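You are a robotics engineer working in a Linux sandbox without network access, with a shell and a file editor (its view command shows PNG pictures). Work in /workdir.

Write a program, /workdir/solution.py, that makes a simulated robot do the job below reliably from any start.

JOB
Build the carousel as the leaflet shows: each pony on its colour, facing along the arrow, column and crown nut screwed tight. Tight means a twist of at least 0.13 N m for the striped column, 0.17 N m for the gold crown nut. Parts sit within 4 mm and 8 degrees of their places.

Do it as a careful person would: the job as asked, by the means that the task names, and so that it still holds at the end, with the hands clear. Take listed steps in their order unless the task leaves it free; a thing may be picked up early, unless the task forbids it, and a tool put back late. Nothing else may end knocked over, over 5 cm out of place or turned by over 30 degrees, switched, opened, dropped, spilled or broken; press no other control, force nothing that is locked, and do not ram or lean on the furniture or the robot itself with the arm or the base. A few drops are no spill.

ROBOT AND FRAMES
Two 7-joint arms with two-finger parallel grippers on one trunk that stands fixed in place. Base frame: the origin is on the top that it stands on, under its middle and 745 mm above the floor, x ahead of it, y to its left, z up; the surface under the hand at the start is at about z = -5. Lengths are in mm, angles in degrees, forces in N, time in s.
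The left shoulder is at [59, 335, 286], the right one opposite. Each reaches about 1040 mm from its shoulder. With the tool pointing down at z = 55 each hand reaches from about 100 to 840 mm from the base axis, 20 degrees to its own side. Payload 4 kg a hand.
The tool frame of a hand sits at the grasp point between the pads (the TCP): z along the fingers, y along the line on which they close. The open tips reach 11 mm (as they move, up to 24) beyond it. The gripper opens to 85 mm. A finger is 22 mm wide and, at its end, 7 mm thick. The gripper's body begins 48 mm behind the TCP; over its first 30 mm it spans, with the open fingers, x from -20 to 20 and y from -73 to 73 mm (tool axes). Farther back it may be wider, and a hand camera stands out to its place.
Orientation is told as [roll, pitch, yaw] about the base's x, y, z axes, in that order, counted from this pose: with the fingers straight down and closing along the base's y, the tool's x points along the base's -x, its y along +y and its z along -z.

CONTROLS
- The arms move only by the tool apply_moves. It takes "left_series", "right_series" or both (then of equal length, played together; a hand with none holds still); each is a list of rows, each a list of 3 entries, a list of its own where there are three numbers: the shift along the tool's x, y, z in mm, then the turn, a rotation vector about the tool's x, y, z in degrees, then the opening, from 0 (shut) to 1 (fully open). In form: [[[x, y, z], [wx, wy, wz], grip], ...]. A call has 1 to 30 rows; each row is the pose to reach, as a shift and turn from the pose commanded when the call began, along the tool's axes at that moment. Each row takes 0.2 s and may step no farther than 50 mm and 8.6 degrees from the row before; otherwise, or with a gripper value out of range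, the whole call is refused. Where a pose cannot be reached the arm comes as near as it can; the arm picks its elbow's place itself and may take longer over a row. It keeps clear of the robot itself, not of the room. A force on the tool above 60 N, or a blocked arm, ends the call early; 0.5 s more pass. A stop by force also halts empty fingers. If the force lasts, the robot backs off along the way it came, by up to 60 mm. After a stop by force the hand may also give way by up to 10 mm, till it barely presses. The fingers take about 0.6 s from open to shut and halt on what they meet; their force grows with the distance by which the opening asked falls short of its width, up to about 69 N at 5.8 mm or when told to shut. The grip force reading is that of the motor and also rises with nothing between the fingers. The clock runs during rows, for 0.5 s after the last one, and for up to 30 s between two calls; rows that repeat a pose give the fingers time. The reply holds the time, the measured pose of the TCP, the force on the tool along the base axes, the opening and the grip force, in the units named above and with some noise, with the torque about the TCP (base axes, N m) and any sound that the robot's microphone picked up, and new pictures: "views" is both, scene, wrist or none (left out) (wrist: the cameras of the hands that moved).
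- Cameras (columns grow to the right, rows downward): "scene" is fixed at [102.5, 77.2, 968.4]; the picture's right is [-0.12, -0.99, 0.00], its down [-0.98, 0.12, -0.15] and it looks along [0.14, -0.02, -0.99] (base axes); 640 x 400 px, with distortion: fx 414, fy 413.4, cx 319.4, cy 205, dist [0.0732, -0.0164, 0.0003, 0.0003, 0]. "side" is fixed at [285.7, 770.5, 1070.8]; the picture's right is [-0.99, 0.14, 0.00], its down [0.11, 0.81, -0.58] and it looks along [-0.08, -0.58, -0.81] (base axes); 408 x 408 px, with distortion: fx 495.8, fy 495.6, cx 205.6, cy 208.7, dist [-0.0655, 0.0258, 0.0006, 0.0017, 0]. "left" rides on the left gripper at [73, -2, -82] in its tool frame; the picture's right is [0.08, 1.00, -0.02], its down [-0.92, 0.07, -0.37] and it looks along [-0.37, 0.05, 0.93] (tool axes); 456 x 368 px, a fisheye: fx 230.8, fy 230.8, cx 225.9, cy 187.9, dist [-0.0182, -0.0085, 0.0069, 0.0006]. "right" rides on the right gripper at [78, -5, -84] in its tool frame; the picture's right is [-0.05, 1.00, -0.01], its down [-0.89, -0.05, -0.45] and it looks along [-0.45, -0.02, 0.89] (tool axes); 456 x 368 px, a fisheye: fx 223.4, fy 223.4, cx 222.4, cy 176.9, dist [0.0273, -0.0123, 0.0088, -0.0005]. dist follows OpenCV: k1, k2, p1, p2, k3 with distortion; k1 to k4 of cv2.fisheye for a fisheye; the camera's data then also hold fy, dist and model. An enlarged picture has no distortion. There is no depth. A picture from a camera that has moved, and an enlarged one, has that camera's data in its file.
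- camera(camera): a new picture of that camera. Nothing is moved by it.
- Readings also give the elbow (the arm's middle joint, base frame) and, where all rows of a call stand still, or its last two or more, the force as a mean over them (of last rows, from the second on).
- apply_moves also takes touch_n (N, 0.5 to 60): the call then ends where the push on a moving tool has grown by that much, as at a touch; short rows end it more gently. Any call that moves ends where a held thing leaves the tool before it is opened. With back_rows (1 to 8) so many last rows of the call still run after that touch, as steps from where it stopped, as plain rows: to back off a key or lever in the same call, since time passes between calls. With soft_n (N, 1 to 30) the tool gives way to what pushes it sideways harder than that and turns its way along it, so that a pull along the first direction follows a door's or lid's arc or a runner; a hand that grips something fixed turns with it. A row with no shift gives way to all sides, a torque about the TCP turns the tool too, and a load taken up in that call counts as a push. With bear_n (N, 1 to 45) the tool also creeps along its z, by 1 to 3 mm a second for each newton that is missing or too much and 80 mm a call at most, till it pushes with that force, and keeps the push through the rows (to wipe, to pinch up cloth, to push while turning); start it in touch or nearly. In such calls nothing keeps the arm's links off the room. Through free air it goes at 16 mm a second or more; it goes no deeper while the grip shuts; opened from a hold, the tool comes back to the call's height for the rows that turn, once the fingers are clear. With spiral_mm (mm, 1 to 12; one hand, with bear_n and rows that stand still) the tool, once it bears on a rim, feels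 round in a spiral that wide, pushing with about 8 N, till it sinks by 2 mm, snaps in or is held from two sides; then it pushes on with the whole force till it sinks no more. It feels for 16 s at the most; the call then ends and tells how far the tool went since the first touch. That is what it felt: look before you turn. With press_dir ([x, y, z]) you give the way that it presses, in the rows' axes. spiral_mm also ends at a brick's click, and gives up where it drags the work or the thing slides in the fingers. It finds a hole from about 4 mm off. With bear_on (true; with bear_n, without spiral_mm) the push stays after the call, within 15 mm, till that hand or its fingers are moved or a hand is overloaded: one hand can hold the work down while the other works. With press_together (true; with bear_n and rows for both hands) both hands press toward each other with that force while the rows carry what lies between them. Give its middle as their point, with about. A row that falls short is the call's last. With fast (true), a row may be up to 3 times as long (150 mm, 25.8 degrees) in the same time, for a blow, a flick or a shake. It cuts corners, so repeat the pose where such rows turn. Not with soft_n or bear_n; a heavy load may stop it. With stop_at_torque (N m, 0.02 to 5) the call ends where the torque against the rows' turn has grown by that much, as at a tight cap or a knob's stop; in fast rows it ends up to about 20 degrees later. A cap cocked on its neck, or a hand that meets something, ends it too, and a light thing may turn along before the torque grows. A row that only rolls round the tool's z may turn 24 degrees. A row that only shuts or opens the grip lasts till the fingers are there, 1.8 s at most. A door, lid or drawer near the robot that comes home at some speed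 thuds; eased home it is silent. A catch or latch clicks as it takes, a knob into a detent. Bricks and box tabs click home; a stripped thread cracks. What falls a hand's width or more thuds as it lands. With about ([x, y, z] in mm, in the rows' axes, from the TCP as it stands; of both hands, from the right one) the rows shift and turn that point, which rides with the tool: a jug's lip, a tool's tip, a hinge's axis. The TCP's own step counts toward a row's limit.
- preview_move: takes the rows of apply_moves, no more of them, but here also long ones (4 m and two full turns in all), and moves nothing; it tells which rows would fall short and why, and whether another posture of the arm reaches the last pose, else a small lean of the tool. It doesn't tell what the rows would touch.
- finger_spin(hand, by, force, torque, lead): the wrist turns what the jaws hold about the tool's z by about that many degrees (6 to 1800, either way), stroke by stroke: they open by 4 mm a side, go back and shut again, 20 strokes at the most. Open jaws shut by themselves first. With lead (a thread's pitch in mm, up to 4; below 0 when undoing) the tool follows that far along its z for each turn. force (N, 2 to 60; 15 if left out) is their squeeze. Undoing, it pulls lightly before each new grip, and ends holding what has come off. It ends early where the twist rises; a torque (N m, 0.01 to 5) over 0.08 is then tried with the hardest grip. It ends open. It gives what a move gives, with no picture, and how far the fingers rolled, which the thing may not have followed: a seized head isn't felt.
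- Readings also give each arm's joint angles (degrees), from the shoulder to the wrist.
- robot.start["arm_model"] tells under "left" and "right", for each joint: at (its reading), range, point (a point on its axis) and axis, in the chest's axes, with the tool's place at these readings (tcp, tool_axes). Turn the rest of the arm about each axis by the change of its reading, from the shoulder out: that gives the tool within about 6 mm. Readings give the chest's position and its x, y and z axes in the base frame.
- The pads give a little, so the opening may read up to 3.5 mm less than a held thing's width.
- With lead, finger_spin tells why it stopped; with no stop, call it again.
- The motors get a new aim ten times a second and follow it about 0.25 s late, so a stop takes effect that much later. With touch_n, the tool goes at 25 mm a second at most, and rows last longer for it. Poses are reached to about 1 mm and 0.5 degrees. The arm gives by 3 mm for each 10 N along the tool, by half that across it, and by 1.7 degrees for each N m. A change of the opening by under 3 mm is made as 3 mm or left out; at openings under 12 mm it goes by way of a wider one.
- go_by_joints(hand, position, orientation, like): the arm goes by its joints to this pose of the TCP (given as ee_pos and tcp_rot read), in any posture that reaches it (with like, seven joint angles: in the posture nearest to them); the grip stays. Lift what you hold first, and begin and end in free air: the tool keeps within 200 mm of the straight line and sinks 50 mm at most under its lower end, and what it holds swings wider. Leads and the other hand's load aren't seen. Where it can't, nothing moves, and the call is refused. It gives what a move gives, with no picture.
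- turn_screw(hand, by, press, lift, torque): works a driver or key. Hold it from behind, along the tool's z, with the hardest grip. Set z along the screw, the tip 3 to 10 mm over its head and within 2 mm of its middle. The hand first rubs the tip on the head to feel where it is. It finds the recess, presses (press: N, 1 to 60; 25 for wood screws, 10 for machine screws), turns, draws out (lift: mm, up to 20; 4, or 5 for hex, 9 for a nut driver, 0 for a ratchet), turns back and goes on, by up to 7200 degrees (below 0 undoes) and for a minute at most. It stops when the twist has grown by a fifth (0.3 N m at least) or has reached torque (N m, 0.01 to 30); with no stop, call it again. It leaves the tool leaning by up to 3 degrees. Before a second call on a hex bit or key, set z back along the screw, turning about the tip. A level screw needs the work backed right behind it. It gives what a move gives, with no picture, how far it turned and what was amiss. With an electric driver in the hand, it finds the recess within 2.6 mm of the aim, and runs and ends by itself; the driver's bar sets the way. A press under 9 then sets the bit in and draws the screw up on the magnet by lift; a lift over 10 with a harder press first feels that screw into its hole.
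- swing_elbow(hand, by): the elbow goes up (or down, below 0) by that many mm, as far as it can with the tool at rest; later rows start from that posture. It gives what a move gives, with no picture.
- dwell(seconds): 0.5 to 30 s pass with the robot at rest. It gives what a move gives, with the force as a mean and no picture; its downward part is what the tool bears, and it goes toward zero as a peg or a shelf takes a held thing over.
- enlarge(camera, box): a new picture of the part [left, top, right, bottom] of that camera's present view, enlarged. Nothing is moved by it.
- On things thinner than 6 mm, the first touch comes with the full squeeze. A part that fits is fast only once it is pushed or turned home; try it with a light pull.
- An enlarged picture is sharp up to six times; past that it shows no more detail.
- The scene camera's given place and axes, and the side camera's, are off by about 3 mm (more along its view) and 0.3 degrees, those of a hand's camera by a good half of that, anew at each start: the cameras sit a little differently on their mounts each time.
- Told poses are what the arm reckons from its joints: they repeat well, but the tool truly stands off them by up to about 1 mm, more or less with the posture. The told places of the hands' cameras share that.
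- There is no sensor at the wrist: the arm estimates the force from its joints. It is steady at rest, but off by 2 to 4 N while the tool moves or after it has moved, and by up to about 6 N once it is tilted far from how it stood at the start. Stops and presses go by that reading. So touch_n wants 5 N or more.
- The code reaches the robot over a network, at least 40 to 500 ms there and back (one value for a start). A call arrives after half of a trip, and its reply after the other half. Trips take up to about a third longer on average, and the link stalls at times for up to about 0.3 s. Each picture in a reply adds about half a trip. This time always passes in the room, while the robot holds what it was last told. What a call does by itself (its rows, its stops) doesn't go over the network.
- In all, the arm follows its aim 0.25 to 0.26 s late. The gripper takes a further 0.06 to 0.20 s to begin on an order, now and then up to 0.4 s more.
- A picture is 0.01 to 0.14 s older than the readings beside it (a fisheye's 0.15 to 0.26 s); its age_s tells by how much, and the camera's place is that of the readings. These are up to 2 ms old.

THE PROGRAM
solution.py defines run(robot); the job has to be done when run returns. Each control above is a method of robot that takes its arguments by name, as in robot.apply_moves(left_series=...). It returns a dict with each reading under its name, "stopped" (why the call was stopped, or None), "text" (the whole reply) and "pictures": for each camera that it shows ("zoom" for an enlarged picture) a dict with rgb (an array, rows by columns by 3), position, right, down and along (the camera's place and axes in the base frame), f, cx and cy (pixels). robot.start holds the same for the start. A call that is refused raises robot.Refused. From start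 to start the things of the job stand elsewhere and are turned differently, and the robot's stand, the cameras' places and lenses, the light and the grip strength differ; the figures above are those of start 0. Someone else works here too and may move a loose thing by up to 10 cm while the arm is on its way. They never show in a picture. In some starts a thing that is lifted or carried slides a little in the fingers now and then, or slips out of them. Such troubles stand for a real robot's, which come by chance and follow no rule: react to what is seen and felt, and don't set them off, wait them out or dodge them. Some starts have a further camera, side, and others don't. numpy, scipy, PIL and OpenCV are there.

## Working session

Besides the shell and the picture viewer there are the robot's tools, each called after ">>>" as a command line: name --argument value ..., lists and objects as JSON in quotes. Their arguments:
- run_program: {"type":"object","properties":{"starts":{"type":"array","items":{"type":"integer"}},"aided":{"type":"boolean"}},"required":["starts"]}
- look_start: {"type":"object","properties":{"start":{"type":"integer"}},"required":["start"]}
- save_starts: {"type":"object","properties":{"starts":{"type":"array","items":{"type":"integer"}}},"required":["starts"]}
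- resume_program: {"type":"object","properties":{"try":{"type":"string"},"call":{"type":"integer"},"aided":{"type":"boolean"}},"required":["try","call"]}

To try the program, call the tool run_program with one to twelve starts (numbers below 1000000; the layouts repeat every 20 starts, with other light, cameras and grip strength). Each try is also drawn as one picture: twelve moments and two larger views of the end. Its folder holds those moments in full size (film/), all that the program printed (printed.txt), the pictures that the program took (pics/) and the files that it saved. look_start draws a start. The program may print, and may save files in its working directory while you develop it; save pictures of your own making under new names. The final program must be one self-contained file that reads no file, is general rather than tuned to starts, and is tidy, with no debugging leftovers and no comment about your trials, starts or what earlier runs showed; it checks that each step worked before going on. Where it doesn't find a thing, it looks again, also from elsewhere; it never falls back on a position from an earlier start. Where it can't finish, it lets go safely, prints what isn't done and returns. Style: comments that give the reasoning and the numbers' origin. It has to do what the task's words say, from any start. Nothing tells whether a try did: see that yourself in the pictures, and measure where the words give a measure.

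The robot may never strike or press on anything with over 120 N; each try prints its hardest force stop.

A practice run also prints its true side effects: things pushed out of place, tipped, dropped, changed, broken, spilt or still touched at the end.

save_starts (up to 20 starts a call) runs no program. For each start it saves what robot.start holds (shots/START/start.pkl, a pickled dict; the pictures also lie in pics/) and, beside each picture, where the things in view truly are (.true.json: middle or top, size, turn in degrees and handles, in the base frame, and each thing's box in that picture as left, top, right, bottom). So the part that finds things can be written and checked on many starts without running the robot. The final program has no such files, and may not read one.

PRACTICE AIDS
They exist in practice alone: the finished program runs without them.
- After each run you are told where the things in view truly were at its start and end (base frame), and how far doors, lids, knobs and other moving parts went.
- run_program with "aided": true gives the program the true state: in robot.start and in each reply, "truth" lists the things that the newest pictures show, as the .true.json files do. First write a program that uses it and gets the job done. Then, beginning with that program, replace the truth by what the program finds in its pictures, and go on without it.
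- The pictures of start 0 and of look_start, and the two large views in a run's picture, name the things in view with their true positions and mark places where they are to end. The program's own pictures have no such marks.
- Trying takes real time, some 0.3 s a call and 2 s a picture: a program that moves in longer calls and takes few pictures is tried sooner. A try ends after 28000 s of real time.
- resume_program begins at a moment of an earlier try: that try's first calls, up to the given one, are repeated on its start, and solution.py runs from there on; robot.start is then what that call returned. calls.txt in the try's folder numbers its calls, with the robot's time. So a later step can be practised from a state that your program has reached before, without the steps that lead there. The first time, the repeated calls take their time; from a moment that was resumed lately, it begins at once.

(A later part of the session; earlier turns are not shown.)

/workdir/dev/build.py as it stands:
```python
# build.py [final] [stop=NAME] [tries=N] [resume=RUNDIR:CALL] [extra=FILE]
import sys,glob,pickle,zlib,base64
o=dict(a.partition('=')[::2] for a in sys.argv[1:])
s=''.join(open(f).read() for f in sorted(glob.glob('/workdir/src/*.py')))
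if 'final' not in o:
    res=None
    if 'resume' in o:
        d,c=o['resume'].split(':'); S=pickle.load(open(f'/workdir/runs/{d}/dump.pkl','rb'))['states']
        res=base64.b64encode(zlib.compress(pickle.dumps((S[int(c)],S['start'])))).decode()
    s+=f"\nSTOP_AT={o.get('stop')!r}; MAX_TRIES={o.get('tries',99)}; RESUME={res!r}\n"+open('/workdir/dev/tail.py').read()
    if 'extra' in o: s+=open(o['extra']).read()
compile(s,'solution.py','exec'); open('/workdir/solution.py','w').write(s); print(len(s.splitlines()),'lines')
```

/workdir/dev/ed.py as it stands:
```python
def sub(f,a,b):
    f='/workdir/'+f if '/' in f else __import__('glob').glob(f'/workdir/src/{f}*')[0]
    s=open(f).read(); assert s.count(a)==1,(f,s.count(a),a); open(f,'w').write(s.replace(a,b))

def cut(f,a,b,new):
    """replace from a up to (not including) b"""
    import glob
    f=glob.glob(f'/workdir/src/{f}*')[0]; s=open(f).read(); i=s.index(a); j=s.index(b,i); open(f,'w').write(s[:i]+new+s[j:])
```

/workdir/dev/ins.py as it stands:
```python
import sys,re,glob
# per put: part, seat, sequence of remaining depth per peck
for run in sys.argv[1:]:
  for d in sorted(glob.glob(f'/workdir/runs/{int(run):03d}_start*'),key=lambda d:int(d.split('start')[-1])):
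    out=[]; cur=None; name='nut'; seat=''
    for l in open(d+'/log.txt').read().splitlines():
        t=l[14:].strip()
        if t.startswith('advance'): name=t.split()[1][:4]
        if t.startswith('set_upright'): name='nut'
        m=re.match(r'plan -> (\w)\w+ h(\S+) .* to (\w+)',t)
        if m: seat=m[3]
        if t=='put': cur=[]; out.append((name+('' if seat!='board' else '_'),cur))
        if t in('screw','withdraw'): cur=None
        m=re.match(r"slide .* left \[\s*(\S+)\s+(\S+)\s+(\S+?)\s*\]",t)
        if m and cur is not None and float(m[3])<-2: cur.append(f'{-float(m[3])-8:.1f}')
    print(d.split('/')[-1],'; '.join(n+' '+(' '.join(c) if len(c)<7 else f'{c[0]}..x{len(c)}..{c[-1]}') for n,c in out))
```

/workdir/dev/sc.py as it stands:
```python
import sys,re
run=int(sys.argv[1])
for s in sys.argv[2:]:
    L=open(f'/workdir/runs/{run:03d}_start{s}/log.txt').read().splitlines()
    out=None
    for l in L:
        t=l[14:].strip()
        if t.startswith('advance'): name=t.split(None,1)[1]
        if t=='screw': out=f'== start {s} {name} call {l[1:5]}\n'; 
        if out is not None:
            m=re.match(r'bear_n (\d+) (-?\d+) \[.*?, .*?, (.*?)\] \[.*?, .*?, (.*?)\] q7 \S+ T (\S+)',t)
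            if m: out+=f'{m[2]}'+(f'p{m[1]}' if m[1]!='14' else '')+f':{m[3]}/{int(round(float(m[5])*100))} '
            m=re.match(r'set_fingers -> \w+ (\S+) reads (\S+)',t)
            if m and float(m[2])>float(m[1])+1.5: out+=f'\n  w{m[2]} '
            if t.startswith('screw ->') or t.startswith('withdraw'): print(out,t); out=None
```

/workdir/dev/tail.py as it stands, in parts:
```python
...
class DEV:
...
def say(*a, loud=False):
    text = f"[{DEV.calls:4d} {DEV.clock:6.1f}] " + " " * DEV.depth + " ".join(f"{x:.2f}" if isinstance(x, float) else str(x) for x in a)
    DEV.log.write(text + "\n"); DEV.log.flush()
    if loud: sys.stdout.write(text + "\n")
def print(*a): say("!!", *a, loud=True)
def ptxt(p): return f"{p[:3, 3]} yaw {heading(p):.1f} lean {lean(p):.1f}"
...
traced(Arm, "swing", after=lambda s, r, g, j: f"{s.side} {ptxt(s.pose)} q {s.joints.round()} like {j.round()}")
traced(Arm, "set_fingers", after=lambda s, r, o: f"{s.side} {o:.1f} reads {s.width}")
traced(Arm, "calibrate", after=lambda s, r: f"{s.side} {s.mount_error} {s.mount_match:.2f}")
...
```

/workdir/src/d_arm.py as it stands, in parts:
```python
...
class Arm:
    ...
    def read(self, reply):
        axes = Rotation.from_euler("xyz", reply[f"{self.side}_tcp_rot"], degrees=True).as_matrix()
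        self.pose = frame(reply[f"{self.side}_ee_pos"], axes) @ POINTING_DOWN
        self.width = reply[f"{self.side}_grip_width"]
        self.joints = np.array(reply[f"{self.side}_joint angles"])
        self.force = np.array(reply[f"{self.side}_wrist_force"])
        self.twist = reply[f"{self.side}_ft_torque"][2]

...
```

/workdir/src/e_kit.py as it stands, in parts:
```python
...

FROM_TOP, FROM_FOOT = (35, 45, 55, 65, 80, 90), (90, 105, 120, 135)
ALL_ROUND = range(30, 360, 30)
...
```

```bash
cd /workdir && python3 - <<'E'
import sys; sys.path.insert(0,'dev')
from ed import *
sub('e','(35, 45, 55, 65, 80, 90)','(35, 45, 55, 62, 70, 80, 90)')
sub('dev/tail.py','''f"{s.side} {o:.1f} reads {s.width}"''','''f"{s.side} {o:.1f} reads {s.width} gf {DEV.last.get(s.side + '_gripper_force')}"''')
sub('dev/tail.py','''def print(*a): say("!!", *a, loud=True)''','''def print(*a): DEV.said = getattr(DEV, "said", 0) + 1; say("!!", *a, loud=DEV.said < 7)''')
sub('dev/ins.py','-float(m[3])-8','-float(m[3])-14')
sub('dev/sc.py',"m[1]!='14'","m[1]!='10'")
E
(python3 dev/tplan.py 1 "[0,1,2,3]" > tmp/o1 2>&1 & python3 dev/tplan.py 1 "[4,12,13,19]" > tmp/o2 2>&1; wait; cat tmp/o1 tmp/o2); python3 dev/build.py tries=5
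```

```text
0 col:l0>pl tea:r0>pl pur:l0>pl pin:r0>pl yel:r15>pl can:l0>co nut:l0>ca pen:l42>nuh22 pen:l0>nuh53
1 col:r0>pl tea:l0>pl pur:r0>pl pin:r0>pl yel:l0>pl can:l0>co nut:l10>bo_(3s) nut:l10>bo(3s) nut:l22>ca pen:r11>bo_h53 pen:l36>nuh22 pen:r0>nuh53
2 col:l0>pl tea:l0>pl pur:r0>pl pin:r0>pl yel:r0>pl can:r0>co nut:l10>bo nut:l8>bo nut:r0>ca pen:r19>bo_h53 pen:r36>nuh22 pen:r0>nuh53
3 col:l0>pl tea:r0>pl pur:r0>pl pin:r0>pl yel:r0>pl can:r0>co nut:l20>bo nut:l22>ca pen:l36>nuh22 pen:l0>nuh53
4 col:l0>pl tea:l0>pl pur:r0>pl pin:r0>pl yel:r0>pl can:l15>co nut:l23>bo nut:r22>ca pen:l17>nuh22 pen:r0>nuh53
12 col:l0>pl tea:l0>pl pur:r0>pl pin:r0>pl yel:r0>pl can:r0>co nut:l25>bo nut:l22>ca pen:l45>nuh22 pen:l0>nuh53
13 col:l0>pl tea:r0>pl pur:l0>pl pin:r0>pl yel:r0>pl can:r0>co nut:r10>bo nut:r8>bo nut:r0>ca pen:l25>nuh22 pen:r0>nuh53
19 col:l0>pl tea:l0>pl pur:r0>pl pin:r0>pl yel:r0>pl can:l0>co nut:l3>bo_ nut:l17>bo nut:l7>bo nut:l0>ca pen:NOPLAN(1s)
1595 lines
```

>>> run_program --starts '[1,3,4,5,6,7,11,12,13,15,18,19]' --aided true

```text
start 1: the program ran to its end; ended at 2653 s after 1772 calls; force stops 0; side effects: none; picture: runs/016_start1/film.png
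truly, at the start (base frame, mm): pink carousel pony middle [239.0, 244.0, 52.0], turned -79.0 degrees; teal carousel pony middle [256.0, 153.0, 52.0], turned -79.0 degrees; purple carousel pony middle [334.0, 168.0, 52.0], turned -79.0 degrees; yellow carousel pony middle [316.0, 259.0, 52.0], turned -79.0 degrees; striped canopy middle [433.0, -187.0, 25.0], turned -126.0 degrees; blue pennant middle [282.0, 314.0, 3.0], turned -8.0 degrees; striped column middle [312.0, -112.0, 69.0], turned -60.0 degrees; gold crown nut middle [250.0, -86.0, 15.0], turned 156.0 degrees; carousel leaflet middle [630.0, 6.0, 129.0], turned -79.0 degrees; carousel platform middle [336.0, 11.0, 20.0], turned -79.0 degrees; green work board middle [354.0, 15.0, 6.0], turned -79.0 degrees; toilet roll middle [574.0, 376.0, 45.0], turned -72.0 degrees; pink t-shirt middle [476.0, -445.0, 28.0], its own corners (two of the hem, then the upper outer ends) [[496.0, -522.0, -2.0], [474.0, -453.0, -2.0], [563.0, -378.0, -3.0], [411.0, -514.0, -3.0]], the middle of its top edge [482.0, -359.0, 1.0], 20% lying open
truly, at the end (base frame, mm): pink carousel pony middle [289.0, 14.0, 58.0], turned -93.0 degrees; teal carousel pony middle [338.0, -35.0, 58.0], turned -3.0 degrees; purple carousel pony middle [388.0, 13.0, 58.0], turned 87.0 degrees; yellow carousel pony middle [339.0, 63.0, 58.0], turned 177.0 degrees; striped canopy middle [339.0, 14.0, 126.0], turned -155.0 degrees; blue pennant middle [338.0, 2.0, 194.0], turned -94.0 degrees; striped column middle [339.0, 14.0, 92.0], turned 8.0 degrees; gold crown nut middle [339.0, 14.0, 166.0], turned -127.0 degrees; carousel platform middle [339.0, 14.0, 20.0], turned -93.0 degrees; green work board middle [359.0, 21.0, 6.0], turned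 -80.0 degrees; carousel leaflet middle [630.0, 6.0, 129.0], turned -79.0 degrees
[ 582  837.3] !! the column does not come tight
[ 924 1335.7] !! the column does not come tight
[1256 1814.8] !! the column does not come tight
[1772 2652.4] built 8 tries 20 cpu 47 pics 85

start 3: the program ran to its end; ended at 1046 s after 615 calls; force stops 0; side effects: none; picture: runs/016_start3/film.png
truly, at the start (base frame, mm): pink carousel pony middle [285.0, 174.0, 46.0], turned -86.0 degrees; teal carousel pony middle [197.0, 265.0, 46.0], turned -86.0 degrees; purple carousel pony middle [204.0, 169.0, 46.0], turned -86.0 degrees; yellow carousel pony middle [279.0, 270.0, 46.0], turned -86.0 degrees; striped canopy middle [340.0, -161.0, 20.0], turned 85.0 degrees; blue pennant middle [273.0, 333.0, -3.0], turned -50.0 degrees; striped column middle [215.0, -136.0, 63.0], turned -117.0 degrees; gold crown nut middle [191.0, -211.0, 9.0], turned -89.0 degrees; carousel leaflet middle [560.0, -6.0, 123.0], turned -87.0 degrees; pink t-shirt middle [349.0, -458.0, 23.0], its own corners (two of the hem, then the upper outer ends) [[360.0, -537.0, -8.0], [346.0, -465.0, -8.0], [444.0, -402.0, -8.0], [277.0, -518.0, -8.0]], the middle of its top edge [366.0, -373.0, -4.0], 20% lying open; green work board middle [287.0, 14.0, 0.0], turned -86.0 degrees; carousel platform middle [267.0, 12.0, 14.0], turned -86.0 degrees
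truly, at the end (base frame, mm): pink carousel pony middle [216.0, 7.0, 52.0], turned -87.0 degrees; teal carousel pony middle [272.0, -40.0, 52.0], turned 3.0 degrees; purple carousel pony middle [319.0, 16.0, 52.0], turned 93.0 degrees; yellow carousel pony middle [263.0, 62.0, 52.0], turned -177.0 degrees; striped canopy middle [267.0, 11.0, 121.0], turned 92.0 degrees; blue pennant middle [273.0, 22.0, 189.0], turned 62.0 degrees; striped column middle [267.0, 11.0, 87.0], turned 42.0 degrees; gold crown nut middle [267.0, 11.0, 160.0], turned 69.0 degrees; carousel platform middle [267.0, 11.0, 14.0], turned -87.0 degrees; green work board middle [287.0, 13.0, 0.0], turned -86.0 degrees; carousel leaflet middle [560.0, -6.0, 123.0], turned -87.0 degrees
[ 507  847.0] !! nothing bears the pennant
[ 538  899.8] !! it found no way there; nothing moved
[ 552  922.3] !! no hand gets at the pennant
[ 615 1046.1] halted
[ 615 1046.1] built 7 tries 20 cpu 67 pics 90

start 4: the program ran to its end; ended at 2106 s after 1520 calls; force stops 0; side effects: none; picture: runs/016_start4/film.png
truly, at the start (base frame, mm): pink carousel pony middle [333.0, 144.0, 53.0], turned -98.0 degrees; teal carousel pony middle [252.0, 156.0, 53.0], turned -98.0 degrees; purple carousel pony middle [239.0, 61.0, 53.0], turned -98.0 degrees; yellow carousel pony middle [319.0, 50.0, 53.0], turned -98.0 degrees; striped canopy middle [297.0, -328.0, 26.0], turned 107.0 degrees; blue pennant middle [389.0, 103.0, 5.0], turned -70.0 degrees; striped column middle [162.0, -245.0, 71.0], turned 86.0 degrees; gold crown nut middle [116.0, -207.0, 7.0], turned 164.0 degrees; carousel leaflet middle [548.0, -125.0, 128.0], turned -95.0 degrees; pink t-shirt middle [252.0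, -581.0, 28.0], its own corners (two of the hem, then the upper outer ends) [[245.0, -660.0, -3.0], [247.0, -587.0, -3.0], [356.0, -546.0, -3.0], [168.0, -625.0, -3.0]], the middle of its top edge [285.0, -501.0, 1.0], 20% lying open; toy giraffe middle [597.0, 243.0, 55.0], turned 117.0 degrees; green work board middle [288.0, -106.0, 6.0], turned -98.0 degrees; carousel platform middle [269.0, -104.0, 20.0], turned -98.0 degrees
truly, at the end (base frame, mm): pink carousel pony middle [224.0, -89.0, 59.0], turned -109.0 degrees; teal carousel pony middle [258.0, -152.0, 59.0], turned -19.0 degrees; purple carousel pony middle [321.0, -118.0, 59.0], turned 71.0 degrees; yellow carousel pony middle [287.0, -55.0, 59.0], turned 161.0 degrees; striped canopy middle [273.0, -103.0, 130.0], turned 125.0 degrees; blue pennant middle [268.0, -114.0, 201.0], turned -114.0 degrees; striped column middle [273.0, -104.0, 95.0], turned -110.0 degrees; gold crown nut middle [273.0, -104.0, 171.0], turned -60.0 degrees; carousel platform middle [273.0, -104.0, 20.0], turned -109.0 degrees; jacket middle [-41.0, 730.0, 318.0], turned -3.0 degrees; green work board middle [292.0, -109.0, 6.0], turned -98.0 degrees; carousel leaflet middle [548.0, -125.0, 128.0], turned -95.0 degrees; soap dispenser middle [369.0, 342.0, 78.0], turned -43.0 degrees
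[  50  115.4] !! no clear way for the right hand
[ 666  870.2] !! the column does not come tight
[ 969 1250.1] !! the column does not come tight
[1520 2105.1] built 8 tries 19 cpu 51 pics 83

start 5: the program ran to its end; ended at 1017 s after 632 calls; force stops 0; side effects: none; picture: runs/016_start5/film.png
truly, at the start (base frame, mm): pink carousel pony middle [234.0, 187.0, 49.0], turned -87.0 degrees; teal carousel pony middle [238.0, 91.0, 48.0], turned -87.0 degrees; purple carousel pony middle [320.0, 95.0, 49.0], turned -87.0 degrees; yellow carousel pony middle [315.0, 191.0, 49.0], turned -87.0 degrees; striped canopy middle [363.0, -249.0, 22.0], turned 123.0 degrees; blue pennant middle [454.0, 62.0, -1.0], turned -149.0 degrees; striped column middle [237.0, -231.0, 65.0], turned 101.0 degrees; gold crown nut middle [120.0, -122.0, 6.0], turned 60.0 degrees; carousel leaflet middle [581.0, 26.0, 125.0], turned -87.0 degrees; succulent middle [571.0, 361.0, 45.0], turned -9.0 degrees; green work board middle [317.0, -65.0, 2.0], turned -87.0 degrees; carousel platform middle [298.0, -66.0, 16.0], turned -87.0 degrees; water jug middle [321.0, 427.0, 57.0], turned 147.0 degrees; book middle [606.0, -494.0, 95.0], turned -172.0 degrees; pink t-shirt middle [369.0, -538.0, 24.0], its own corners (two of the hem, then the upper outer ends) [[377.0, -617.0, -6.0], [365.0, -545.0, -6.0], [465.0, -484.0, -7.0], [294.0, -596.0, -7.0]], the middle of its top edge [387.0, -453.0, -3.0], 20% lying open
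truly, at the end (base frame, mm): pink carousel pony middle [248.0, -70.0, 54.0], turned -88.0 degrees; teal carousel pony middle [302.0, -117.0, 54.0], turned 2.0 degrees; purple carousel pony middle [350.0, -63.0, 54.0], turned 92.0 degrees; yellow carousel pony middle [295.0, -16.0, 54.0], turned -178.0 degrees; striped canopy middle [299.0, -66.0, 123.0], turned 151.0 degrees; blue pennant middle [456.0, 25.0, -1.0], turned -149.0 degrees; striped column middle [299.0, -66.0, 89.0], turned 12.0 degrees; gold crown nut middle [299.0, -66.0, 163.0], turned -59.0 degrees; carousel platform middle [299.0, -66.0, 16.0], turned -88.0 degrees; green work board middle [318.0, -65.0, 2.0], turned -88.0 degrees; carousel leaflet middle [581.0, 26.0, 125.0], turned -87.0 degrees; water jug middle [321.0, 427.0, 57.0], turned 147.0 degrees; jacket middle [-160.0, 697.0, 314.0], turned 7.0 degrees
[ 578  909.7] !! no hand gets at the pennant
[ 590  933.9] !! no hand gets at the pennant
[ 602  957.4] !! no hand gets at the pennant
[ 614  981.0] !! no hand gets at the pennant
[ 626 1004.6] !! no hand gets at the pennant
[ 632 1016.9] halted
[ 632 1016.9] built 7 tries 21 cpu 54 pics 86

start 6: the program ran to its end; ended at 370 s after 203 calls; force stops 0; side effects: none; picture: runs/016_start6/film.png
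truly, at the start (base frame, mm): pink carousel pony middle [285.0, 231.0, 50.0], turned -100.0 degrees; teal carousel pony middle [351.0, 119.0, 50.0], turned -100.0 degrees; purple carousel pony middle [269.0, 135.0, 50.0], turned -100.0 degrees; yellow carousel pony middle [366.0, 216.0, 50.0], turned -100.0 degrees; striped canopy middle [313.0, -280.0, 23.0], turned -105.0 degrees; blue pennant middle [469.0, 141.0, 2.0], turned 140.0 degrees; striped column middle [218.0, -150.0, 67.0], turned -18.0 degrees; gold crown nut middle [143.0, -267.0, 13.0], turned -158.0 degrees; carousel leaflet middle [589.0, -44.0, 126.0], turned -101.0 degrees; carousel platform middle [294.0, -36.0, 17.0], turned -100.0 degrees; green work board middle [314.0, -39.0, 4.0], turned -100.0 degrees; pink t-shirt middle [263.0, -512.0, 26.0], its own corners (two of the hem, then the upper outer ends) [[254.0, -591.0, -5.0], [258.0, -518.0, -5.0], [369.0, -480.0, -5.0], [178.0, -553.0, -5.0]], the middle of its top edge [300.0, -433.0, -1.0], 20% lying open
truly, at the end (base frame, mm): pink carousel pony middle [285.0, 230.0, 50.0], turned -100.0 degrees; teal carousel pony middle [351.0, 119.0, 50.0], turned -100.0 degrees; purple carousel pony middle [264.0, 138.0, 50.0], turned -100.0 degrees; yellow carousel pony middle [364.0, 217.0, 50.0], turned -100.0 degrees; striped canopy middle [313.0, -280.0, 23.0], turned -105.0 degrees; blue pennant middle [469.0, 143.0, 2.0], turned 133.0 degrees; striped column middle [258.0, 77.0, 14.0], turned -108.0 degrees; gold crown nut middle [407.0, -25.0, 16.0], turned -71.0 degrees; carousel platform middle [294.0, -36.0, 17.0], turned -100.0 degrees; green work board middle [314.0, -39.0, 4.0], turned -100.0 degrees; carousel leaflet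 middle [589.0, -44.0, 126.0], turned -101.0 degrees; pink t-shirt middle [263.0, -512.0, 26.0], its own corners (two of the hem, then the upper outer ends) [[254.0, -591.0, -5.0], [258.0, -518.0, -5.0], [369.0, -480.0, -5.0], [178.0, -553.0, -5.0]], the middle of its top edge [300.0, -433.0, -1.0], 20% lying open
[ 112  199.0] !! the fingers missed the column
[ 160  292.9] !! no clear way for the left hand
[ 173  308.5] !! no hand gets at the column
[ 185  332.1] !! no hand gets at the column
[ 197  358.3] !! no hand gets at the column
[ 203  369.8] halted
[ 203  369.8] built 0 tries 6 cpu 60 pics 61

start 7: the program ran to its end; ended at 915 s after 586 calls; force stops 0; side effects: none; picture: runs/016_start7/film.png
truly, at the start (base frame, mm): pink carousel pony middle [182.0, 184.0, 52.0], turned -76.0 degrees; teal carousel pony middle [264.0, 204.0, 52.0], turned -76.0 degrees; purple carousel pony middle [206.0, 88.0, 52.0], turned -76.0 degrees; yellow carousel pony middle [287.0, 109.0, 52.0], turned -76.0 degrees; striped canopy middle [397.0, -248.0, 26.0], turned -45.0 degrees; blue pennant middle [210.0, 251.0, 5.0], turned 116.0 degrees; striped column middle [271.0, -217.0, 69.0], turned 144.0 degrees; gold crown nut middle [144.0, -111.0, 11.0], turned -103.0 degrees; carousel leaflet middle [577.0, -9.0, 130.0], turned -75.0 degrees; pink t-shirt middle [461.0, -507.0, 29.0], its own corners (two of the hem, then the upper outer ends) [[484.0, -582.0, -1.0], [458.0, -514.0, -1.0], [544.0, -435.0, -2.0], [399.0, -578.0, -2.0]], the middle of its top edge [462.0, -420.0, 2.0], 20% lying open; green work board middle [317.0, -53.0, 7.0], turned -76.0 degrees; carousel platform middle [298.0, -58.0, 20.0], turned -76.0 degrees; succulent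 middle [236.0, -514.0, 50.0], turned -140.0 degrees; book middle [484.0, 498.0, 106.0], turned -80.0 degrees
truly, at the end (base frame, mm): pink carousel pony middle [248.0, -70.0, 58.0], turned -77.0 degrees; teal carousel pony middle [312.0, -107.0, 58.0], turned 13.0 degrees; purple carousel pony middle [349.0, -43.0, 58.0], turned 103.0 degrees; yellow carousel pony middle [285.0, -7.0, 58.0], turned -167.0 degrees; striped canopy middle [299.0, -56.0, 126.0], turned -28.0 degrees; blue pennant middle [300.0, -70.0, 193.0], turned -88.0 degrees; striped column middle [299.0, -57.0, 92.0], turned -147.0 degrees; gold crown nut middle [299.0, -57.0, 165.0], turned 35.0 degrees; carousel platform middle [299.0, -57.0, 20.0], turned -77.0 degrees; green work board middle [318.0, -52.0, 7.0], turned -76.0 degrees; succulent middle [236.0, -514.0, 50.0], turned -140.0 degrees; carousel leaflet middle [577.0, -9.0, 130.0], turned -75.0 degrees; pink t-shirt middle [461.0, -507.0, 29.0], its own corners (two of the hem, then the upper outer ends) [[484.0, -582.0, -1.0], [458.0, -514.0, -1.0], [544.0, -435.0, -2.0], [399.0, -578.0, -2.0]], the middle of its top edge [462.0, -420.0, 2.0], 20% lying open
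[ 586  914.9] built 8 tries 17 cpu 44 pics 71

start 11: the program ran to its end; ended at 954 s after 601 calls; force stops 0; side effects: none; picture: runs/016_start11/film.png
truly, at the start (base frame, mm): pink carousel pony middle [180.0, 329.0, 46.0], turned -82.0 degrees; teal carousel pony middle [193.0, 237.0, 46.0], turned -82.0 degrees; purple carousel pony middle [271.0, 248.0, 46.0], turned -82.0 degrees; yellow carousel pony middle [259.0, 340.0, 46.0], turned -82.0 degrees; striped canopy middle [386.0, -99.0, 20.0], turned -128.0 degrees; blue pennant middle [274.0, 417.0, -4.0], turned 21.0 degrees; striped column middle [223.0, -56.0, 62.0], turned 49.0 degrees; gold crown nut middle [313.0, -198.0, 10.0], turned -97.0 degrees; toy giraffe middle [462.0, 585.0, 51.0], turned -57.0 degrees; carousel leaflet middle [554.0, 86.0, 125.0], turned -80.0 degrees; carousel platform middle [264.0, 90.0, 14.0], turned -82.0 degrees; green work board middle [283.0, 93.0, 1.0], turned -82.0 degrees; pink t-shirt middle [377.0, -373.0, 24.0], its own corners (two of the hem, then the upper outer ends) [[393.0, -451.0, -7.0], [374.0, -381.0, -7.0], [468.0, -311.0, -7.0], [308.0, -438.0, -7.0]], the middle of its top edge [388.0, -288.0, -3.0], 20% lying open; humidifier tank middle [599.0, -320.0, 52.0], turned 151.0 degrees
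truly, at the end (base frame, mm): pink carousel pony middle [216.0, 82.0, 51.0], turned -86.0 degrees; teal carousel pony middle [271.0, 39.0, 51.0], turned 4.0 degrees; purple carousel pony middle [314.0, 94.0, 51.0], turned 94.0 degrees; yellow carousel pony middle [259.0, 137.0, 51.0], turned -176.0 degrees; striped canopy middle [264.0, 88.0, 117.0], turned -151.0 degrees; blue pennant middle [265.0, 76.0, 182.0], turned -89.0 degrees; striped column middle [265.0, 88.0, 84.0], turned 3.0 degrees; gold crown nut middle [265.0, 88.0, 155.0], turned -56.0 degrees; carousel platform middle [265.0, 88.0, 14.0], turned -86.0 degrees; green work board middle [283.0, 93.0, 1.0], turned -82.0 degrees; carousel leaflet middle [554.0, 86.0, 125.0], turned -80.0 degrees; pink t-shirt middle [377.0, -373.0, 24.0], its own corners (two of the hem, then the upper outer ends) [[393.0, -451.0, -7.0], [374.0, -381.0, -7.0], [468.0, -311.0, -7.0], [308.0, -438.0, -7.0]], the middle of its top edge [388.0, -288.0, -3.0], 20% lying open
[ 601  953.8] built 8 tries 17 cpu 42 pics 70

start 12: the program ran to its end; ended at 1142 s after 695 calls; force stops 0; side effects: none; picture: runs/016_start12/film.png
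truly, at the start (base frame, mm): pink carousel pony middle [343.0, 90.0, 52.0], turned -93.0 degrees; teal carousel pony middle [258.0, 94.0, 52.0], turned -93.0 degrees; purple carousel pony middle [263.0, 193.0, 52.0], turned -93.0 degrees; yellow carousel pony middle [348.0, 189.0, 52.0], turned -93.0 degrees; striped canopy middle [365.0, -277.0, 25.0], turned -94.0 degrees; blue pennant middle [480.0, 204.0, 1.0], turned 41.0 degrees; striped column middle [257.0, -208.0, 69.0], turned 145.0 degrees; gold crown nut middle [73.0, -195.0, 9.0], turned 26.0 degrees; carousel leaflet middle [585.0, -163.0, 128.0], turned -92.0 degrees; book middle [564.0, -565.0, 98.0], turned 105.0 degrees; carousel platform middle [305.0, -74.0, 19.0], turned -93.0 degrees; green work board middle [325.0, -75.0, 5.0], turned -93.0 degrees; pink t-shirt middle [333.0, -551.0, 27.0], its own corners (two of the hem, then the upper outer ends) [[334.0, -630.0, -3.0], [328.0, -557.0, -4.0], [433.0, -506.0, -4.0], [253.0, -602.0, -4.0]], the middle of its top edge [359.0, -468.0, 0.0], 20% lying open
truly, at the end (base frame, mm): pink carousel pony middle [256.0, -70.0, 58.0], turned -94.0 degrees; teal carousel pony middle [307.0, -125.0, 58.0], turned -4.0 degrees; purple carousel pony middle [361.0, -73.0, 58.0], turned 86.0 degrees; yellow carousel pony middle [310.0, -19.0, 58.0], turned 176.0 degrees; striped canopy middle [309.0, -72.0, 127.0], turned -95.0 degrees; blue pennant middle [308.0, -84.0, 196.0], turned -95.0 degrees; striped column middle [308.0, -72.0, 92.0], turned -20.0 degrees; gold crown nut middle [308.0, -72.0, 167.0], turned 71.0 degrees; carousel platform middle [308.0, -72.0, 19.0], turned -94.0 degrees; green work board middle [326.0, -74.0, 5.0],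 turned -93.0 degrees; jacket middle [-80.0, 728.0, 317.0], turned 2.0 degrees; carousel leaflet middle [585.0, -163.0, 128.0], turned -92.0 degrees
[ 695 1141.7] built 8 tries 19 cpu 72 pics 118

start 13: the program ran to its end; ended at 1008 s after 677 calls; force stops 0; side effects: none; picture: runs/016_start13/film.png
truly, at the start (base frame, mm): pink carousel pony middle [178.0, 190.0, 56.0], turned -60.0 degrees; teal carousel pony middle [105.0, 148.0, 56.0], turned -60.0 degrees; purple carousel pony middle [228.0, 105.0, 56.0], turned -60.0 degrees; yellow carousel pony middle [155.0, 62.0, 56.0], turned -60.0 degrees; striped canopy middle [445.0, -217.0, 29.0], turned -62.0 degrees; blue pennant middle [272.0, 228.0, 8.0], turned -71.0 degrees; striped column middle [323.0, -207.0, 73.0], turned -162.0 degrees; gold crown nut middle [423.0, -348.0, 18.0], turned 174.0 degrees; carousel leaflet middle [543.0, 78.0, 131.0], turned -58.0 degrees; pink t-shirt middle [570.0, -437.0, 31.0], its own corners (two of the hem, then the upper outer ends) [[614.0, -503.0, 0.0], [570.0, -446.0, 0.0], [630.0, -345.0, 0.0], [531.0, -524.0, 0.0]], the middle of its top edge [547.0, -354.0, 4.0], 20% lying open; green work board middle [303.0, -43.0, 9.0], turned -60.0 degrees; carousel platform middle [286.0, -53.0, 23.0], turned -60.0 degrees; skittle middle [208.0, -498.0, 78.0], turned -149.0 degrees
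truly, at the end (base frame, mm): pink carousel pony middle [240.0, -79.0, 62.0], turned -60.0 degrees; teal carousel pony middle [313.0, -96.0, 62.0], turned 30.0 degrees; purple carousel pony middle [329.0, -23.0, 62.0], turned 120.0 degrees; yellow carousel pony middle [257.0, -7.0, 62.0], turned -150.0 degrees; striped canopy middle [284.0, -51.0, 132.0], turned -59.0 degrees; blue pennant middle [291.0, -63.0, 202.0], turned -60.0 degrees; striped column middle [285.0, -51.0, 97.0], turned -12.0 degrees; gold crown nut middle [285.0, -52.0, 173.0], turned -128.0 degrees; carousel platform middle [285.0, -51.0, 23.0], turned -60.0 degrees; green work board middle [303.0, -42.0, 9.0], turned -60.0 degrees; soap dispenser middle [212.0, 470.0, 81.0], turned 158.0 degrees; carousel leaflet middle [543.0, 78.0, 131.0], turned -58.0 degrees
[ 677 1007.5] built 8 tries 18 cpu 47 pics 79

start 15: the program ran to its end; ended at 1129 s after 595 calls; force stops 0; side effects: none; picture: runs/016_start15/film.png
truly, at the start (base frame, mm): pink carousel pony middle [356.0, 172.0, 45.0], turned -96.0 degrees; teal carousel pony middle [276.0, 180.0, 45.0], turned -96.0 degrees; purple carousel pony middle [365.0, 265.0, 45.0], turned -96.0 degrees; yellow carousel pony middle [286.0, 273.0, 45.0], turned -96.0 degrees; striped canopy middle [343.0, -204.0, 19.0], turned 110.0 degrees; blue pennant middle [448.0, 246.0, -1.0], turned -115.0 degrees; striped column middle [235.0, -131.0, 61.0], turned -109.0 degrees; gold crown nut middle [85.0, -108.0, 3.0], turned -173.0 degrees; water jug middle [525.0, 475.0, 56.0], turned -90.0 degrees; carousel leaflet middle [584.0, -26.0, 123.0], turned -93.0 degrees; carousel platform middle [313.0, 20.0, 13.0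], turned -96.0 degrees; green work board middle [331.0, 18.0, 0.0], turned -96.0 degrees; pink t-shirt middle [315.0, -458.0, 22.0], its own corners (two of the hem, then the upper outer ends) [[312.0, -537.0, -8.0], [311.0, -464.0, -8.0], [418.0, -418.0, -8.0], [233.0, -505.0, -8.0]], the middle of its top edge [346.0, -377.0, -5.0], 20% lying open
truly, at the end (base frame, mm): pink carousel pony middle [268.0, 35.0, 50.0], turned -112.0 degrees; teal carousel pony middle [299.0, -28.0, 50.0], turned -22.0 degrees; purple carousel pony middle [362.0, 3.0, 51.0], turned 68.0 degrees; yellow carousel pony middle [332.0, 66.0, 51.0], turned 158.0 degrees; striped canopy middle [316.0, 19.0, 117.0], turned 126.0 degrees; blue pennant middle [310.0, 8.0, 184.0], turned -116.0 degrees; striped column middle [315.0, 19.0, 84.0], turned -55.0 degrees; gold crown nut middle [315.0, 19.0, 156.0], turned -167.0 degrees; carousel platform middle [315.0, 19.0, 13.0], turned -112.0 degrees; green work board middle [331.0, 19.0, 0.0], turned -96.0 degrees; pink t-shirt middle [315.0, -458.0, 22.0], its own corners (two of the hem, then the upper outer ends) [[312.0, -537.0, -8.0], [311.0, -464.0, -8.0], [418.0, -418.0, -8.0], [233.0, -505.0, -8.0]], the middle of its top edge [346.0, -377.0, -5.0], 20% lying open; carousel leaflet middle [584.0, -26.0, 123.0], turned -93.0 degrees
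[ 293  554.3] !! the pink pony slipped out of the fingers
[ 595 1128.6] built 8 tries 18 cpu 60 pics 89

start 18: the program ran to its end; ended at 183 s after 75 calls; force stops 0; side effects: none; picture: runs/016_start18/film.png
truly, at the start (base frame, mm): pink carousel pony middle [196.0, 134.0, 48.0], turned -89.0 degrees; teal carousel pony middle [194.0, 232.0, 48.0], turned -89.0 degrees; purple carousel pony middle [277.0, 234.0, 48.0], turned -89.0 degrees; yellow carousel pony middle [279.0, 136.0, 48.0], turned -89.0 degrees; striped canopy middle [323.0, -206.0, 21.0], turned 48.0 degrees; blue pennant middle [252.0, 220.0, 0.0], turned -25.0 degrees; striped column middle [193.0, -175.0, 65.0], turned -52.0 degrees; gold crown nut middle [39.0, -113.0, 4.0], turned 71.0 degrees; carousel leaflet middle [538.0, 32.0, 124.0], turned -90.0 degrees; toilet roll middle [538.0, 426.0, 40.0], turned 147.0 degrees; skittle middle [235.0, 435.0, 70.0], turned -32.0 degrees; carousel platform middle [253.0, -27.0, 15.0], turned -89.0 degrees; green work board middle [273.0, -26.0, 1.0], turned -89.0 degrees
truly, at the end (base frame, mm): pink carousel pony middle [196.0, 134.0, 48.0], turned -89.0 degrees; teal carousel pony middle [194.0, 232.0, 48.0], turned -89.0 degrees; purple carousel pony middle [277.0, 234.0, 48.0], turned -89.0 degrees; yellow carousel pony middle [279.0, 136.0, 48.0], turned -89.0 degrees; striped canopy middle [323.0, -206.0, 21.0], turned 48.0 degrees; blue pennant middle [252.0, 220.0, 0.0], turned -25.0 degrees; striped column middle [193.0, -175.0, 65.0], turned -52.0 degrees; gold crown nut middle [36.0, -116.0, 4.0], turned 71.0 degrees; carousel platform middle [253.0, -27.0, 15.0], turned -89.0 degrees; green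 work board middle [273.0, -26.0, 1.0], turned -89.0 degrees; pink t-shirt middle [314.0, -501.0, 23.0], its own corners (two of the hem, then the upper outer ends) [[320.0, -579.0, -8.0], [310.0, -508.0, -8.0], [411.0, -449.0, -8.0], [238.0, -557.0, -8.0]], the middle of its top edge [335.0, -416.0, -4.0], 20% lying open
[  61  169.2] !! the left hand fell short
[  62  171.0] !! the left hand fell short
[  63  171.9] !! the left hand fell short
[  64  172.8] !! the left hand fell short
[  65  173.8] !! the left hand fell short
[  66  174.7] !! the left hand fell short
[  75  183.2] built 0 tries 1 cpu 75 pics 20

start 19: the program ran to its end; ended at 683 s after 425 calls; force stops 0; side effects: none; picture: runs/016_start19/film.png
truly, at the start (base frame, mm): pink carousel pony middle [133.0, 186.0, 52.0], turned -81.0 degrees; teal carousel pony middle [148.0, 92.0, 52.0], turned -81.0 degrees; purple carousel pony middle [228.0, 104.0, 52.0], turned -81.0 degrees; yellow carousel pony middle [213.0, 197.0, 52.0], turned -81.0 degrees; striped canopy middle [299.0, -248.0, 26.0], turned 84.0 degrees; blue pennant middle [333.0, 243.0, 5.0], turned 86.0 degrees; striped column middle [186.0, -207.0, 68.0], turned -145.0 degrees; gold crown nut middle [98.0, -100.0, 12.0], turned -128.0 degrees; carousel leaflet middle [509.0, 8.0, 131.0], turned -82.0 degrees; pink t-shirt middle [348.0, -518.0, 30.0], its own corners (two of the hem, then the upper outer ends) [[365.0, -595.0, 0.0], [345.0, -525.0, 0.0], [438.0, -453.0, 0.0], [281.0, -584.0, 0.0]], the middle of its top edge [357.0, -431.0, 4.0], 20% lying open; green work board middle [243.0, -53.0, 8.0], turned -81.0 degrees; carousel platform middle [224.0, -56.0, 21.0], turned -81.0 degrees
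truly, at the end (base frame, mm): pink carousel pony middle [133.0, 183.0, 52.0], turned -81.0 degrees; teal carousel pony middle [148.0, 89.0, 52.0], turned -81.0 degrees; purple carousel pony middle [224.0, 102.0, 52.0], turned -81.0 degrees; yellow carousel pony middle [209.0, 196.0, 52.0], turned -81.0 degrees; striped canopy middle [301.0, -249.0, 27.0], turned 84.0 degrees; blue pennant middle [323.0, 246.0, 6.0], turned 70.0 degrees; striped column middle [299.0, -160.0, 18.0], turned -86.0 degrees; gold crown nut middle [306.0, 69.0, 20.0], turned -59.0 degrees; carousel platform middle [224.0, -57.0, 21.0], turned -80.0 degrees; green work board middle [244.0, -54.0, 8.0], turned -81.0 degrees; carousel leaflet middle [509.0, 8.0, 131.0], turned -82.0 degrees; humidifier tank middle [297.0, 442.0, 59.0], turned -19.0 degrees
[  86  176.1] !! it found no way there; nothing moved
[ 127  260.7] !! the left hand fell short
[ 357  555.6] !! the fingers missed the column
[ 383  602.0] !! no hand gets at the column
[ 395  623.2] !! no hand gets at the column
[ 407  645.5] !! no hand gets at the column
[ 425  682.6] halted
[ 425  682.6] built 0 tries 6 cpu 75 pics 64
```

```bash
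cd /workdir
python3 dev/sc.py 16 1 | cut -c1-330 | head -24; python3 dev/ins.py 16
```

```text
== start 1 column call   82
43p6:126.6/2 43p6:126.4/0 43p6:125.8/4 43p6:125.2/5 43p6:124.7/-10 
  w27.3 43p6:125.6/0 43p6:125.3/1 43p6:124.9/11 43p6:124.7/10 43p6:124.2/9 
  w26.7 43p6:121.7/17 43p6:121.3/10 43p6:120.7/-3 43p6:120.2/-1 43p6:119.7/-1 
  w26.7 43p6:120.4/3 43p6:120.0/-2 8:119.9/3 8:119.6/0 8:119.5/0 8:119.2/5 8:119.0/9 8:118.4/11 
  w26.7 8:121.8/1 8:121.7/5 8:121.5/6 8:121.3/-3 8:120.9/-4 8:120.5/0 8:120.4/0 8:120.2/-9 8:120.0/-2 8:119.9/-2 8:119.5/-2 8:118.8/0 8:118.6/4 8:118.3/2 8:118.1/-1 8:118.0/-7 8:117.8/-2 
  w26.7 8:118.3/-3 8:118.4/-3 8:117.9/-3 8:117.1/0 
  w26.7 8:120.9/-2 8:120.4/-5 8:120.2/8 8:120.0/5 8:119.7/-1 8:119.1/8 8:118.0/7 8:116.4/3 
  w26.7 8:119.0/3 8:117.7/16 1:117.5/20 1:117.2/16 1:116.6/14 1:116.1/8 1p6:115.6/14 1p6:115.6/15 1p6:115.4/15 1p6:115.2/17 1p14:115.0/12 1p14:114.1/8 1p14:113.0/-1 1p14:111.8/-1 
  w26.7 8:119.0/0 8:117.9/3 8:116.8/10 
  w26.7 8:119.3/11 1:119.0/2 1:118.5/7 1:118.3/7 1:117.5/6 8:116.3/11 1:116.1/11 1:115.8/8 1:114.9/3 1:114.6/6 
  w26.7 8:119.4/14 1:119.0/8 1:118.5/7 1:118.2/7 1:117.8/12 8:116.1/15 1:116.0/11 1:115.8/10 1:115.2/1 1:114.5/4 
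  w27.3 8:118.4/-9 8:116.7/4 8:115.5/17 1:115.3/16 1:115.0/12 1:114.4/10 1:114.1/6 1p6:113.8/9 1p6:113.7/9 1p6:113.3/7 1p6:113.2/8 
  w26.7 8:117.8/10 8:116.0/5 
  w27.3 8:118.6/9 8:116.8/13 1:116.5/14 1:116.3/11 1:116.0/18 1:115.5/13 1p6:115.3/22 1p6:115.1/17 1p6:115.0/6 1p6:114.8/11 1p14:114.2/9 1p14:113.2/2 1p14:112.2/-3 1p14:111.2/-3 
  w27.3 8:117.7/13 1:117.3/8 1:117.0/10 1:116.6/10 1:116.3/12 1p6:116.1/15 1p6:116.0/16 1p6:115.8/12 1p6:115.4/12 1p14:114.9/6 1p14:113.7/6 1p14:112.9/7 1p14:111.7/8 
  w27.3 8:118.0/12 1:117.6/0 1:117.2/2 1:116.7/-1 1:116.4/4 
  w27.3 8:116.6/13 1:116.3/5 1:116.1/2 1:115.5/7 1:115.1/4 
  w27.3 8:119.2/17 1:118.8/2 1:118.5/3 1:118.1/4 1:117.4/2 8:115.9/12 
  w27.3 8:118.9/16 1:118.6/3 1:118.3/4 1:117.9/4 1:117.5/5 8:116.2/13 1:115.9/11 1:115.7/12 1:115.4/7 1:114.9/13 
  w26.4 8:118.7/22 1:118.4/9 1:117.9/1 1:117.1/-6 1:116.6/1 8:114.9/8 
  w26.4 8:118.2/6 8:116.6/8 8:115.4/6 
  w26.4 8:116.4/18 1:116.1/11 1:115.8/12 1:115.5/9 1:115.3/11 
  w26.4 8:118.3/6 8:117.0/4 8:115.4/4 
016_start1 nut_ -3.4; colu -0.8; teal -0.4; purp 0.0; pink -0.3; yell 0.0; cano 0.9; nut 0.2; penn -2.7
016_start3 nut_ 0.4; colu -1.3; teal 0.2; purp -1.1; pink 16.6 -0.5; yell -0.3; cano 1.5; nut -2.6; penn ; penn_ ; penn ; penn_ ; penn_ -2.1; penn -0.3
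016_start4 nut_ ; nut_ ; nut_ 1.7; colu -1.5; teal -0.5; purp 0.0; pink -0.7; yell 0.1; cano 0.0; nut -0.9; penn 0.2
016_start5 nut_ -1.6; colu 0.9; teal -1.1; purp -0.4; pink -0.3; yell 0.1; cano 0.6; nut_ -2.1; nut -0.7
016_start6 nut_ -3.3; colu -0.6; colu_ ; colu_ ; colu_ ; colu_ 81.7
016_start7 nut_ 0.0; colu 0.3; teal 19.6 2.3; purp 0.9; pink 0.3; yell 1.3; cano 0.9; nut -0.3; penn 16.9 -1.0
016_start11 nut_ -2.7; colu 0.5; teal -0.2; purp -0.1; pink 0.8; yell 0.3; cano 0.0; nut -0.6; penn 2.6
016_start12 nut_ 0.0; nut_ -1.3; colu -0.7; teal 0.0; purp 17.1 -0.6; pink 17.5 0.2; yell 0.2; cano 37.9 1.3; nut_ -0.7; nut -1.8; penn_ -0.2; penn -1.6
016_start13 nut_ -2.6; nut_ 3.0; colu 1.6; teal -0.8; purp -0.1; pink 0.2; yell -0.1; cano 0.0; nut 1.1; penn_ -2.9; penn 0.7
016_start15 nut_ -0.3; colu 0.0; teal -0.7; purp -0.7; pink ; pink 0.4; yell -0.4; cano 36.7 0.9; nut -2.3; penn 11.6
016_start18 nut_ ; nut_ ; nut_ ; nut_ 4.6
016_start19 nut_ ; nut_ ; nut_ ; nut_ 11.3; nut_ -2.0; colu 2.1..x35..-6.1
```

```bash
cd /workdir && cat > dev/sc2.py <<'E'
import sys,re,glob,numpy as np
# compact: per screw call: total angle, baseline, batches (press: mean held, sink)
for d in sorted(glob.glob(f'/workdir/runs/{int(sys.argv[1]):03d}_start*'),key=lambda d:int(d.split('start')[-1])):
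    rec=None; gf=''
    for l in open(d+'/log.txt').read().splitlines():
        t=l[14:].strip()
        if t.startswith('advance'): name=t.split(None,1)[1]
        m=re.match(r'set_fingers -> (\w)\w+ (\S+) reads (\S+) gf (\S+)',t)
        if m and float(m[3])>float(m[2])+1.5: gf=f'{m[1]} w{m[3]} gf{m[4]}'
        if t=='screw': rec=[]; c=l[1:5]
        if rec is not None:
            m=re.match(r'bear_n (\S+) (-?\d+) \[.*?, .*?, (.*?)\] \[.*?, .*?, (.*?)\] q7 \S+ T (\S+)',t)
            if m: rec.append([float(m[i]) for i in (1,2,3,5)])
            if t.startswith('screw ->') or t.startswith('withdraw'):
                R=np.array(rec).reshape(-1,4); base=np.median(R[:25,3]) if len(R) else 0; o=''
                i=0; B=[]
                while i<len(R):
                    if R[i,1]==1: B.append(f'{R[:i,1].sum():.0f}p{R[i,0]:.0f}:{100*(R[i:i+4,3].mean()-base):.0f}/{R[i-1,2]-R[min(i+3,len(R)-1),2]:.1f}'); i+=4
                    else: i+=1
                print(d.split('start')[-1],name[:3],c,gf,f'tot {R[:,1].sum():.0f} base {base:.2f} sd {R[:25,3].std():.2f} n{len(B)}',' '.join(B[-6:]),'OK' if '->' in t else 'FAIL'); rec=None
E
python3 dev/sc2.py 16
```

```text
1 col   82 r w26.4 gf19.4 tot 1835 base 0.03 sd 0.06 n38 1595p10:11/1.7 1599p6:19/0.8 1603p14:9/4.0 1639p10:6/1.4 1667p10:8/1.6 1767p10:6/0.9 FAIL
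1 col  605 r w26.7 gf19.4 tot 808 base 0.11 sd 0.04 n12 464p6:10/0.8 468p14:-8/4.0 616p10:-1/1.4 628p10:5/1.6 696p10:5/1.0 804p10:1/1.1 FAIL
1 col  947 r w26.7 gf19.7 tot 800 base 0.17 sd 0.06 n8 16p14:-2/3.3 228p10:-1/1.4 352p10:-1/1.4 460p10:3/1.7 488p10:-1/1.1 612p10:-0/1.5 FAIL
1 col 1279 r w26.7 gf20.4 tot 152 base 0.11 sd 0.05 n18 112p14:-5/3.7 132p10:0/1.4 136p6:4/0.8 140p14:2/3.2 144p8:10/1.2 148p20:31/2.8 OK
1 nut 1602 l w25.1 gf32.0 tot 1059 base 0.10 sd 0.04 n4 1035p10:19/0.8 1039p6:14/0.4 1043p14:6/2.6 1055p10:23/0.6 OK
3 col   94 r w27.5 gf36.3 tot 931 base -0.03 sd 0.06 n2 819p10:7/0.0 927p10:34/0.5 OK
3 nut  385 l w26.4 gf52.3 tot 935 base 0.05 sd 0.06 n5 795p10:8/0.1 847p10:12/0.1 851p6:4/0.1 903p10:6/0.0 931p10:51/0.3 OK
4 col   90 l w28.4 gf18.2 tot 1851 base 0.00 sd 0.11 n62 1779p10:16/1.1 1783p6:18/0.4 1787p14:8/2.2 1831p10:12/1.0 1843p10:15/0.8 1847p6:12/0.6 FAIL
4 col  693 l w27.3 gf18.9 tot 756 base 0.11 sd 0.07 n17 516p14:4/2.3 608p10:14/0.6 612p6:4/0.3 648p10:-2/1.1 716p10:3/0.7 752p10:-2/0.7 FAIL
4 col  990 l w27.5 gf18.1 tot 12 base 0.15 sd 0.05 n1 8p10:-3/0.7 OK
4 nut 1209 r w26.4 gf26.0 tot 1151 base -0.08 sd 0.08 n33 1095p20:24/0.4 1099p5:20/-0.4 1119p10:-0/1.0 1131p10:23/1.6 1135p6:7/0.5 1147p10:24/0.8 OK
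5 col   89 l w27.6 gf28.2 tot 1179 base -0.04 sd 0.05 n2 779p10:0/0.1 1175p10:26/0.5 OK
5 nut  420 r w26.4 gf46.7 tot 1195 base 0.00 sd 0.10 n12 923p10:7/0.1 1031p10:-6/0.1 1059p10:1/0.3 1127p10:-4/0.1 1171p10:-0/0.1 1191p10:39/0.5 OK
6 col  100 r w27.9 gf29.1 tot 215 base -0.14 sd 0.07 n0  FAIL
7 col   77 r w27.9 gf42.5 tot 1003 base -0.06 sd 0.08 n12 923p6:4/0.0 983p10:10/0.0 987p6:11/0.0 991p14:10/0.3 995p8:15/0.1 999p20:24/0.2 OK
7 nut  403 r w26.8 gf52.5 tot 1031 base -0.02 sd 0.08 n13 983p10:9/0.0 987p6:-3/0.0 1015p10:19/0.0 1019p6:16/0.1 1023p14:15/0.2 1027p8:32/0.1 OK
11 col   82 r w27.6 gf25.4 tot 1123 base 0.13 sd 0.08 n14 1043p10:3/0.1 1055p10:3/0.1 1107p10:9/0.0 1111p6:15/0.0 1115p14:18/0.1 1119p8:22/0.0 OK
11 nut  435 l w25.5 gf31.4 tot 1147 base 0.07 sd 0.06 n4 755p10:3/0.0 1111p10:4/0.0 1139p10:23/0.4 1143p6:24/0.0 OK
12 col  206 r w29.1 gf42.7 tot 887 base 0.04 sd 0.08 n5 739p10:7/0.0 743p6:4/0.0 747p14:-4/0.3 815p10:2/0.0 883p10:13/0.0 OK
12 nut  529 r w27.5 gf55.4 tot 903 base 0.03 sd 0.09 n3 843p10:8/0.0 895p10:21/0.0 899p6:41/0.0 OK
13 col  104 r w29.6 gf24.7 tot 1311 base 0.02 sd 0.07 n3 1067p10:4/0.1 1079p10:1/0.0 1307p10:28/0.7 OK
13 nut  441 r w27.6 gf31.7 tot 1315 base 0.02 sd 0.07 n6 771p10:-6/0.0 831p10:-0/0.0 851p10:6/0.0 903p10:-4/0.0 963p10:-2/0.1 1311p10:31/0.2 OK
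15 col  115 r w27.1 gf55.1 tot 1015 base 0.05 sd 0.07 n3 947p10:11/0.0 951p6:7/0.0 1011p10:37/0.0 OK
15 nut  440 r w25.2 gf94.3 tot 1027 base 0.03 sd 0.06 n4 907p10:2/0.0 1015p10:20/-0.3 1019p6:12/0.1 1023p14:24/0.2 OK
19 col  344 l w27.2 gf21.2 tot 215 base 0.02 sd 0.07 n0  FAIL
```

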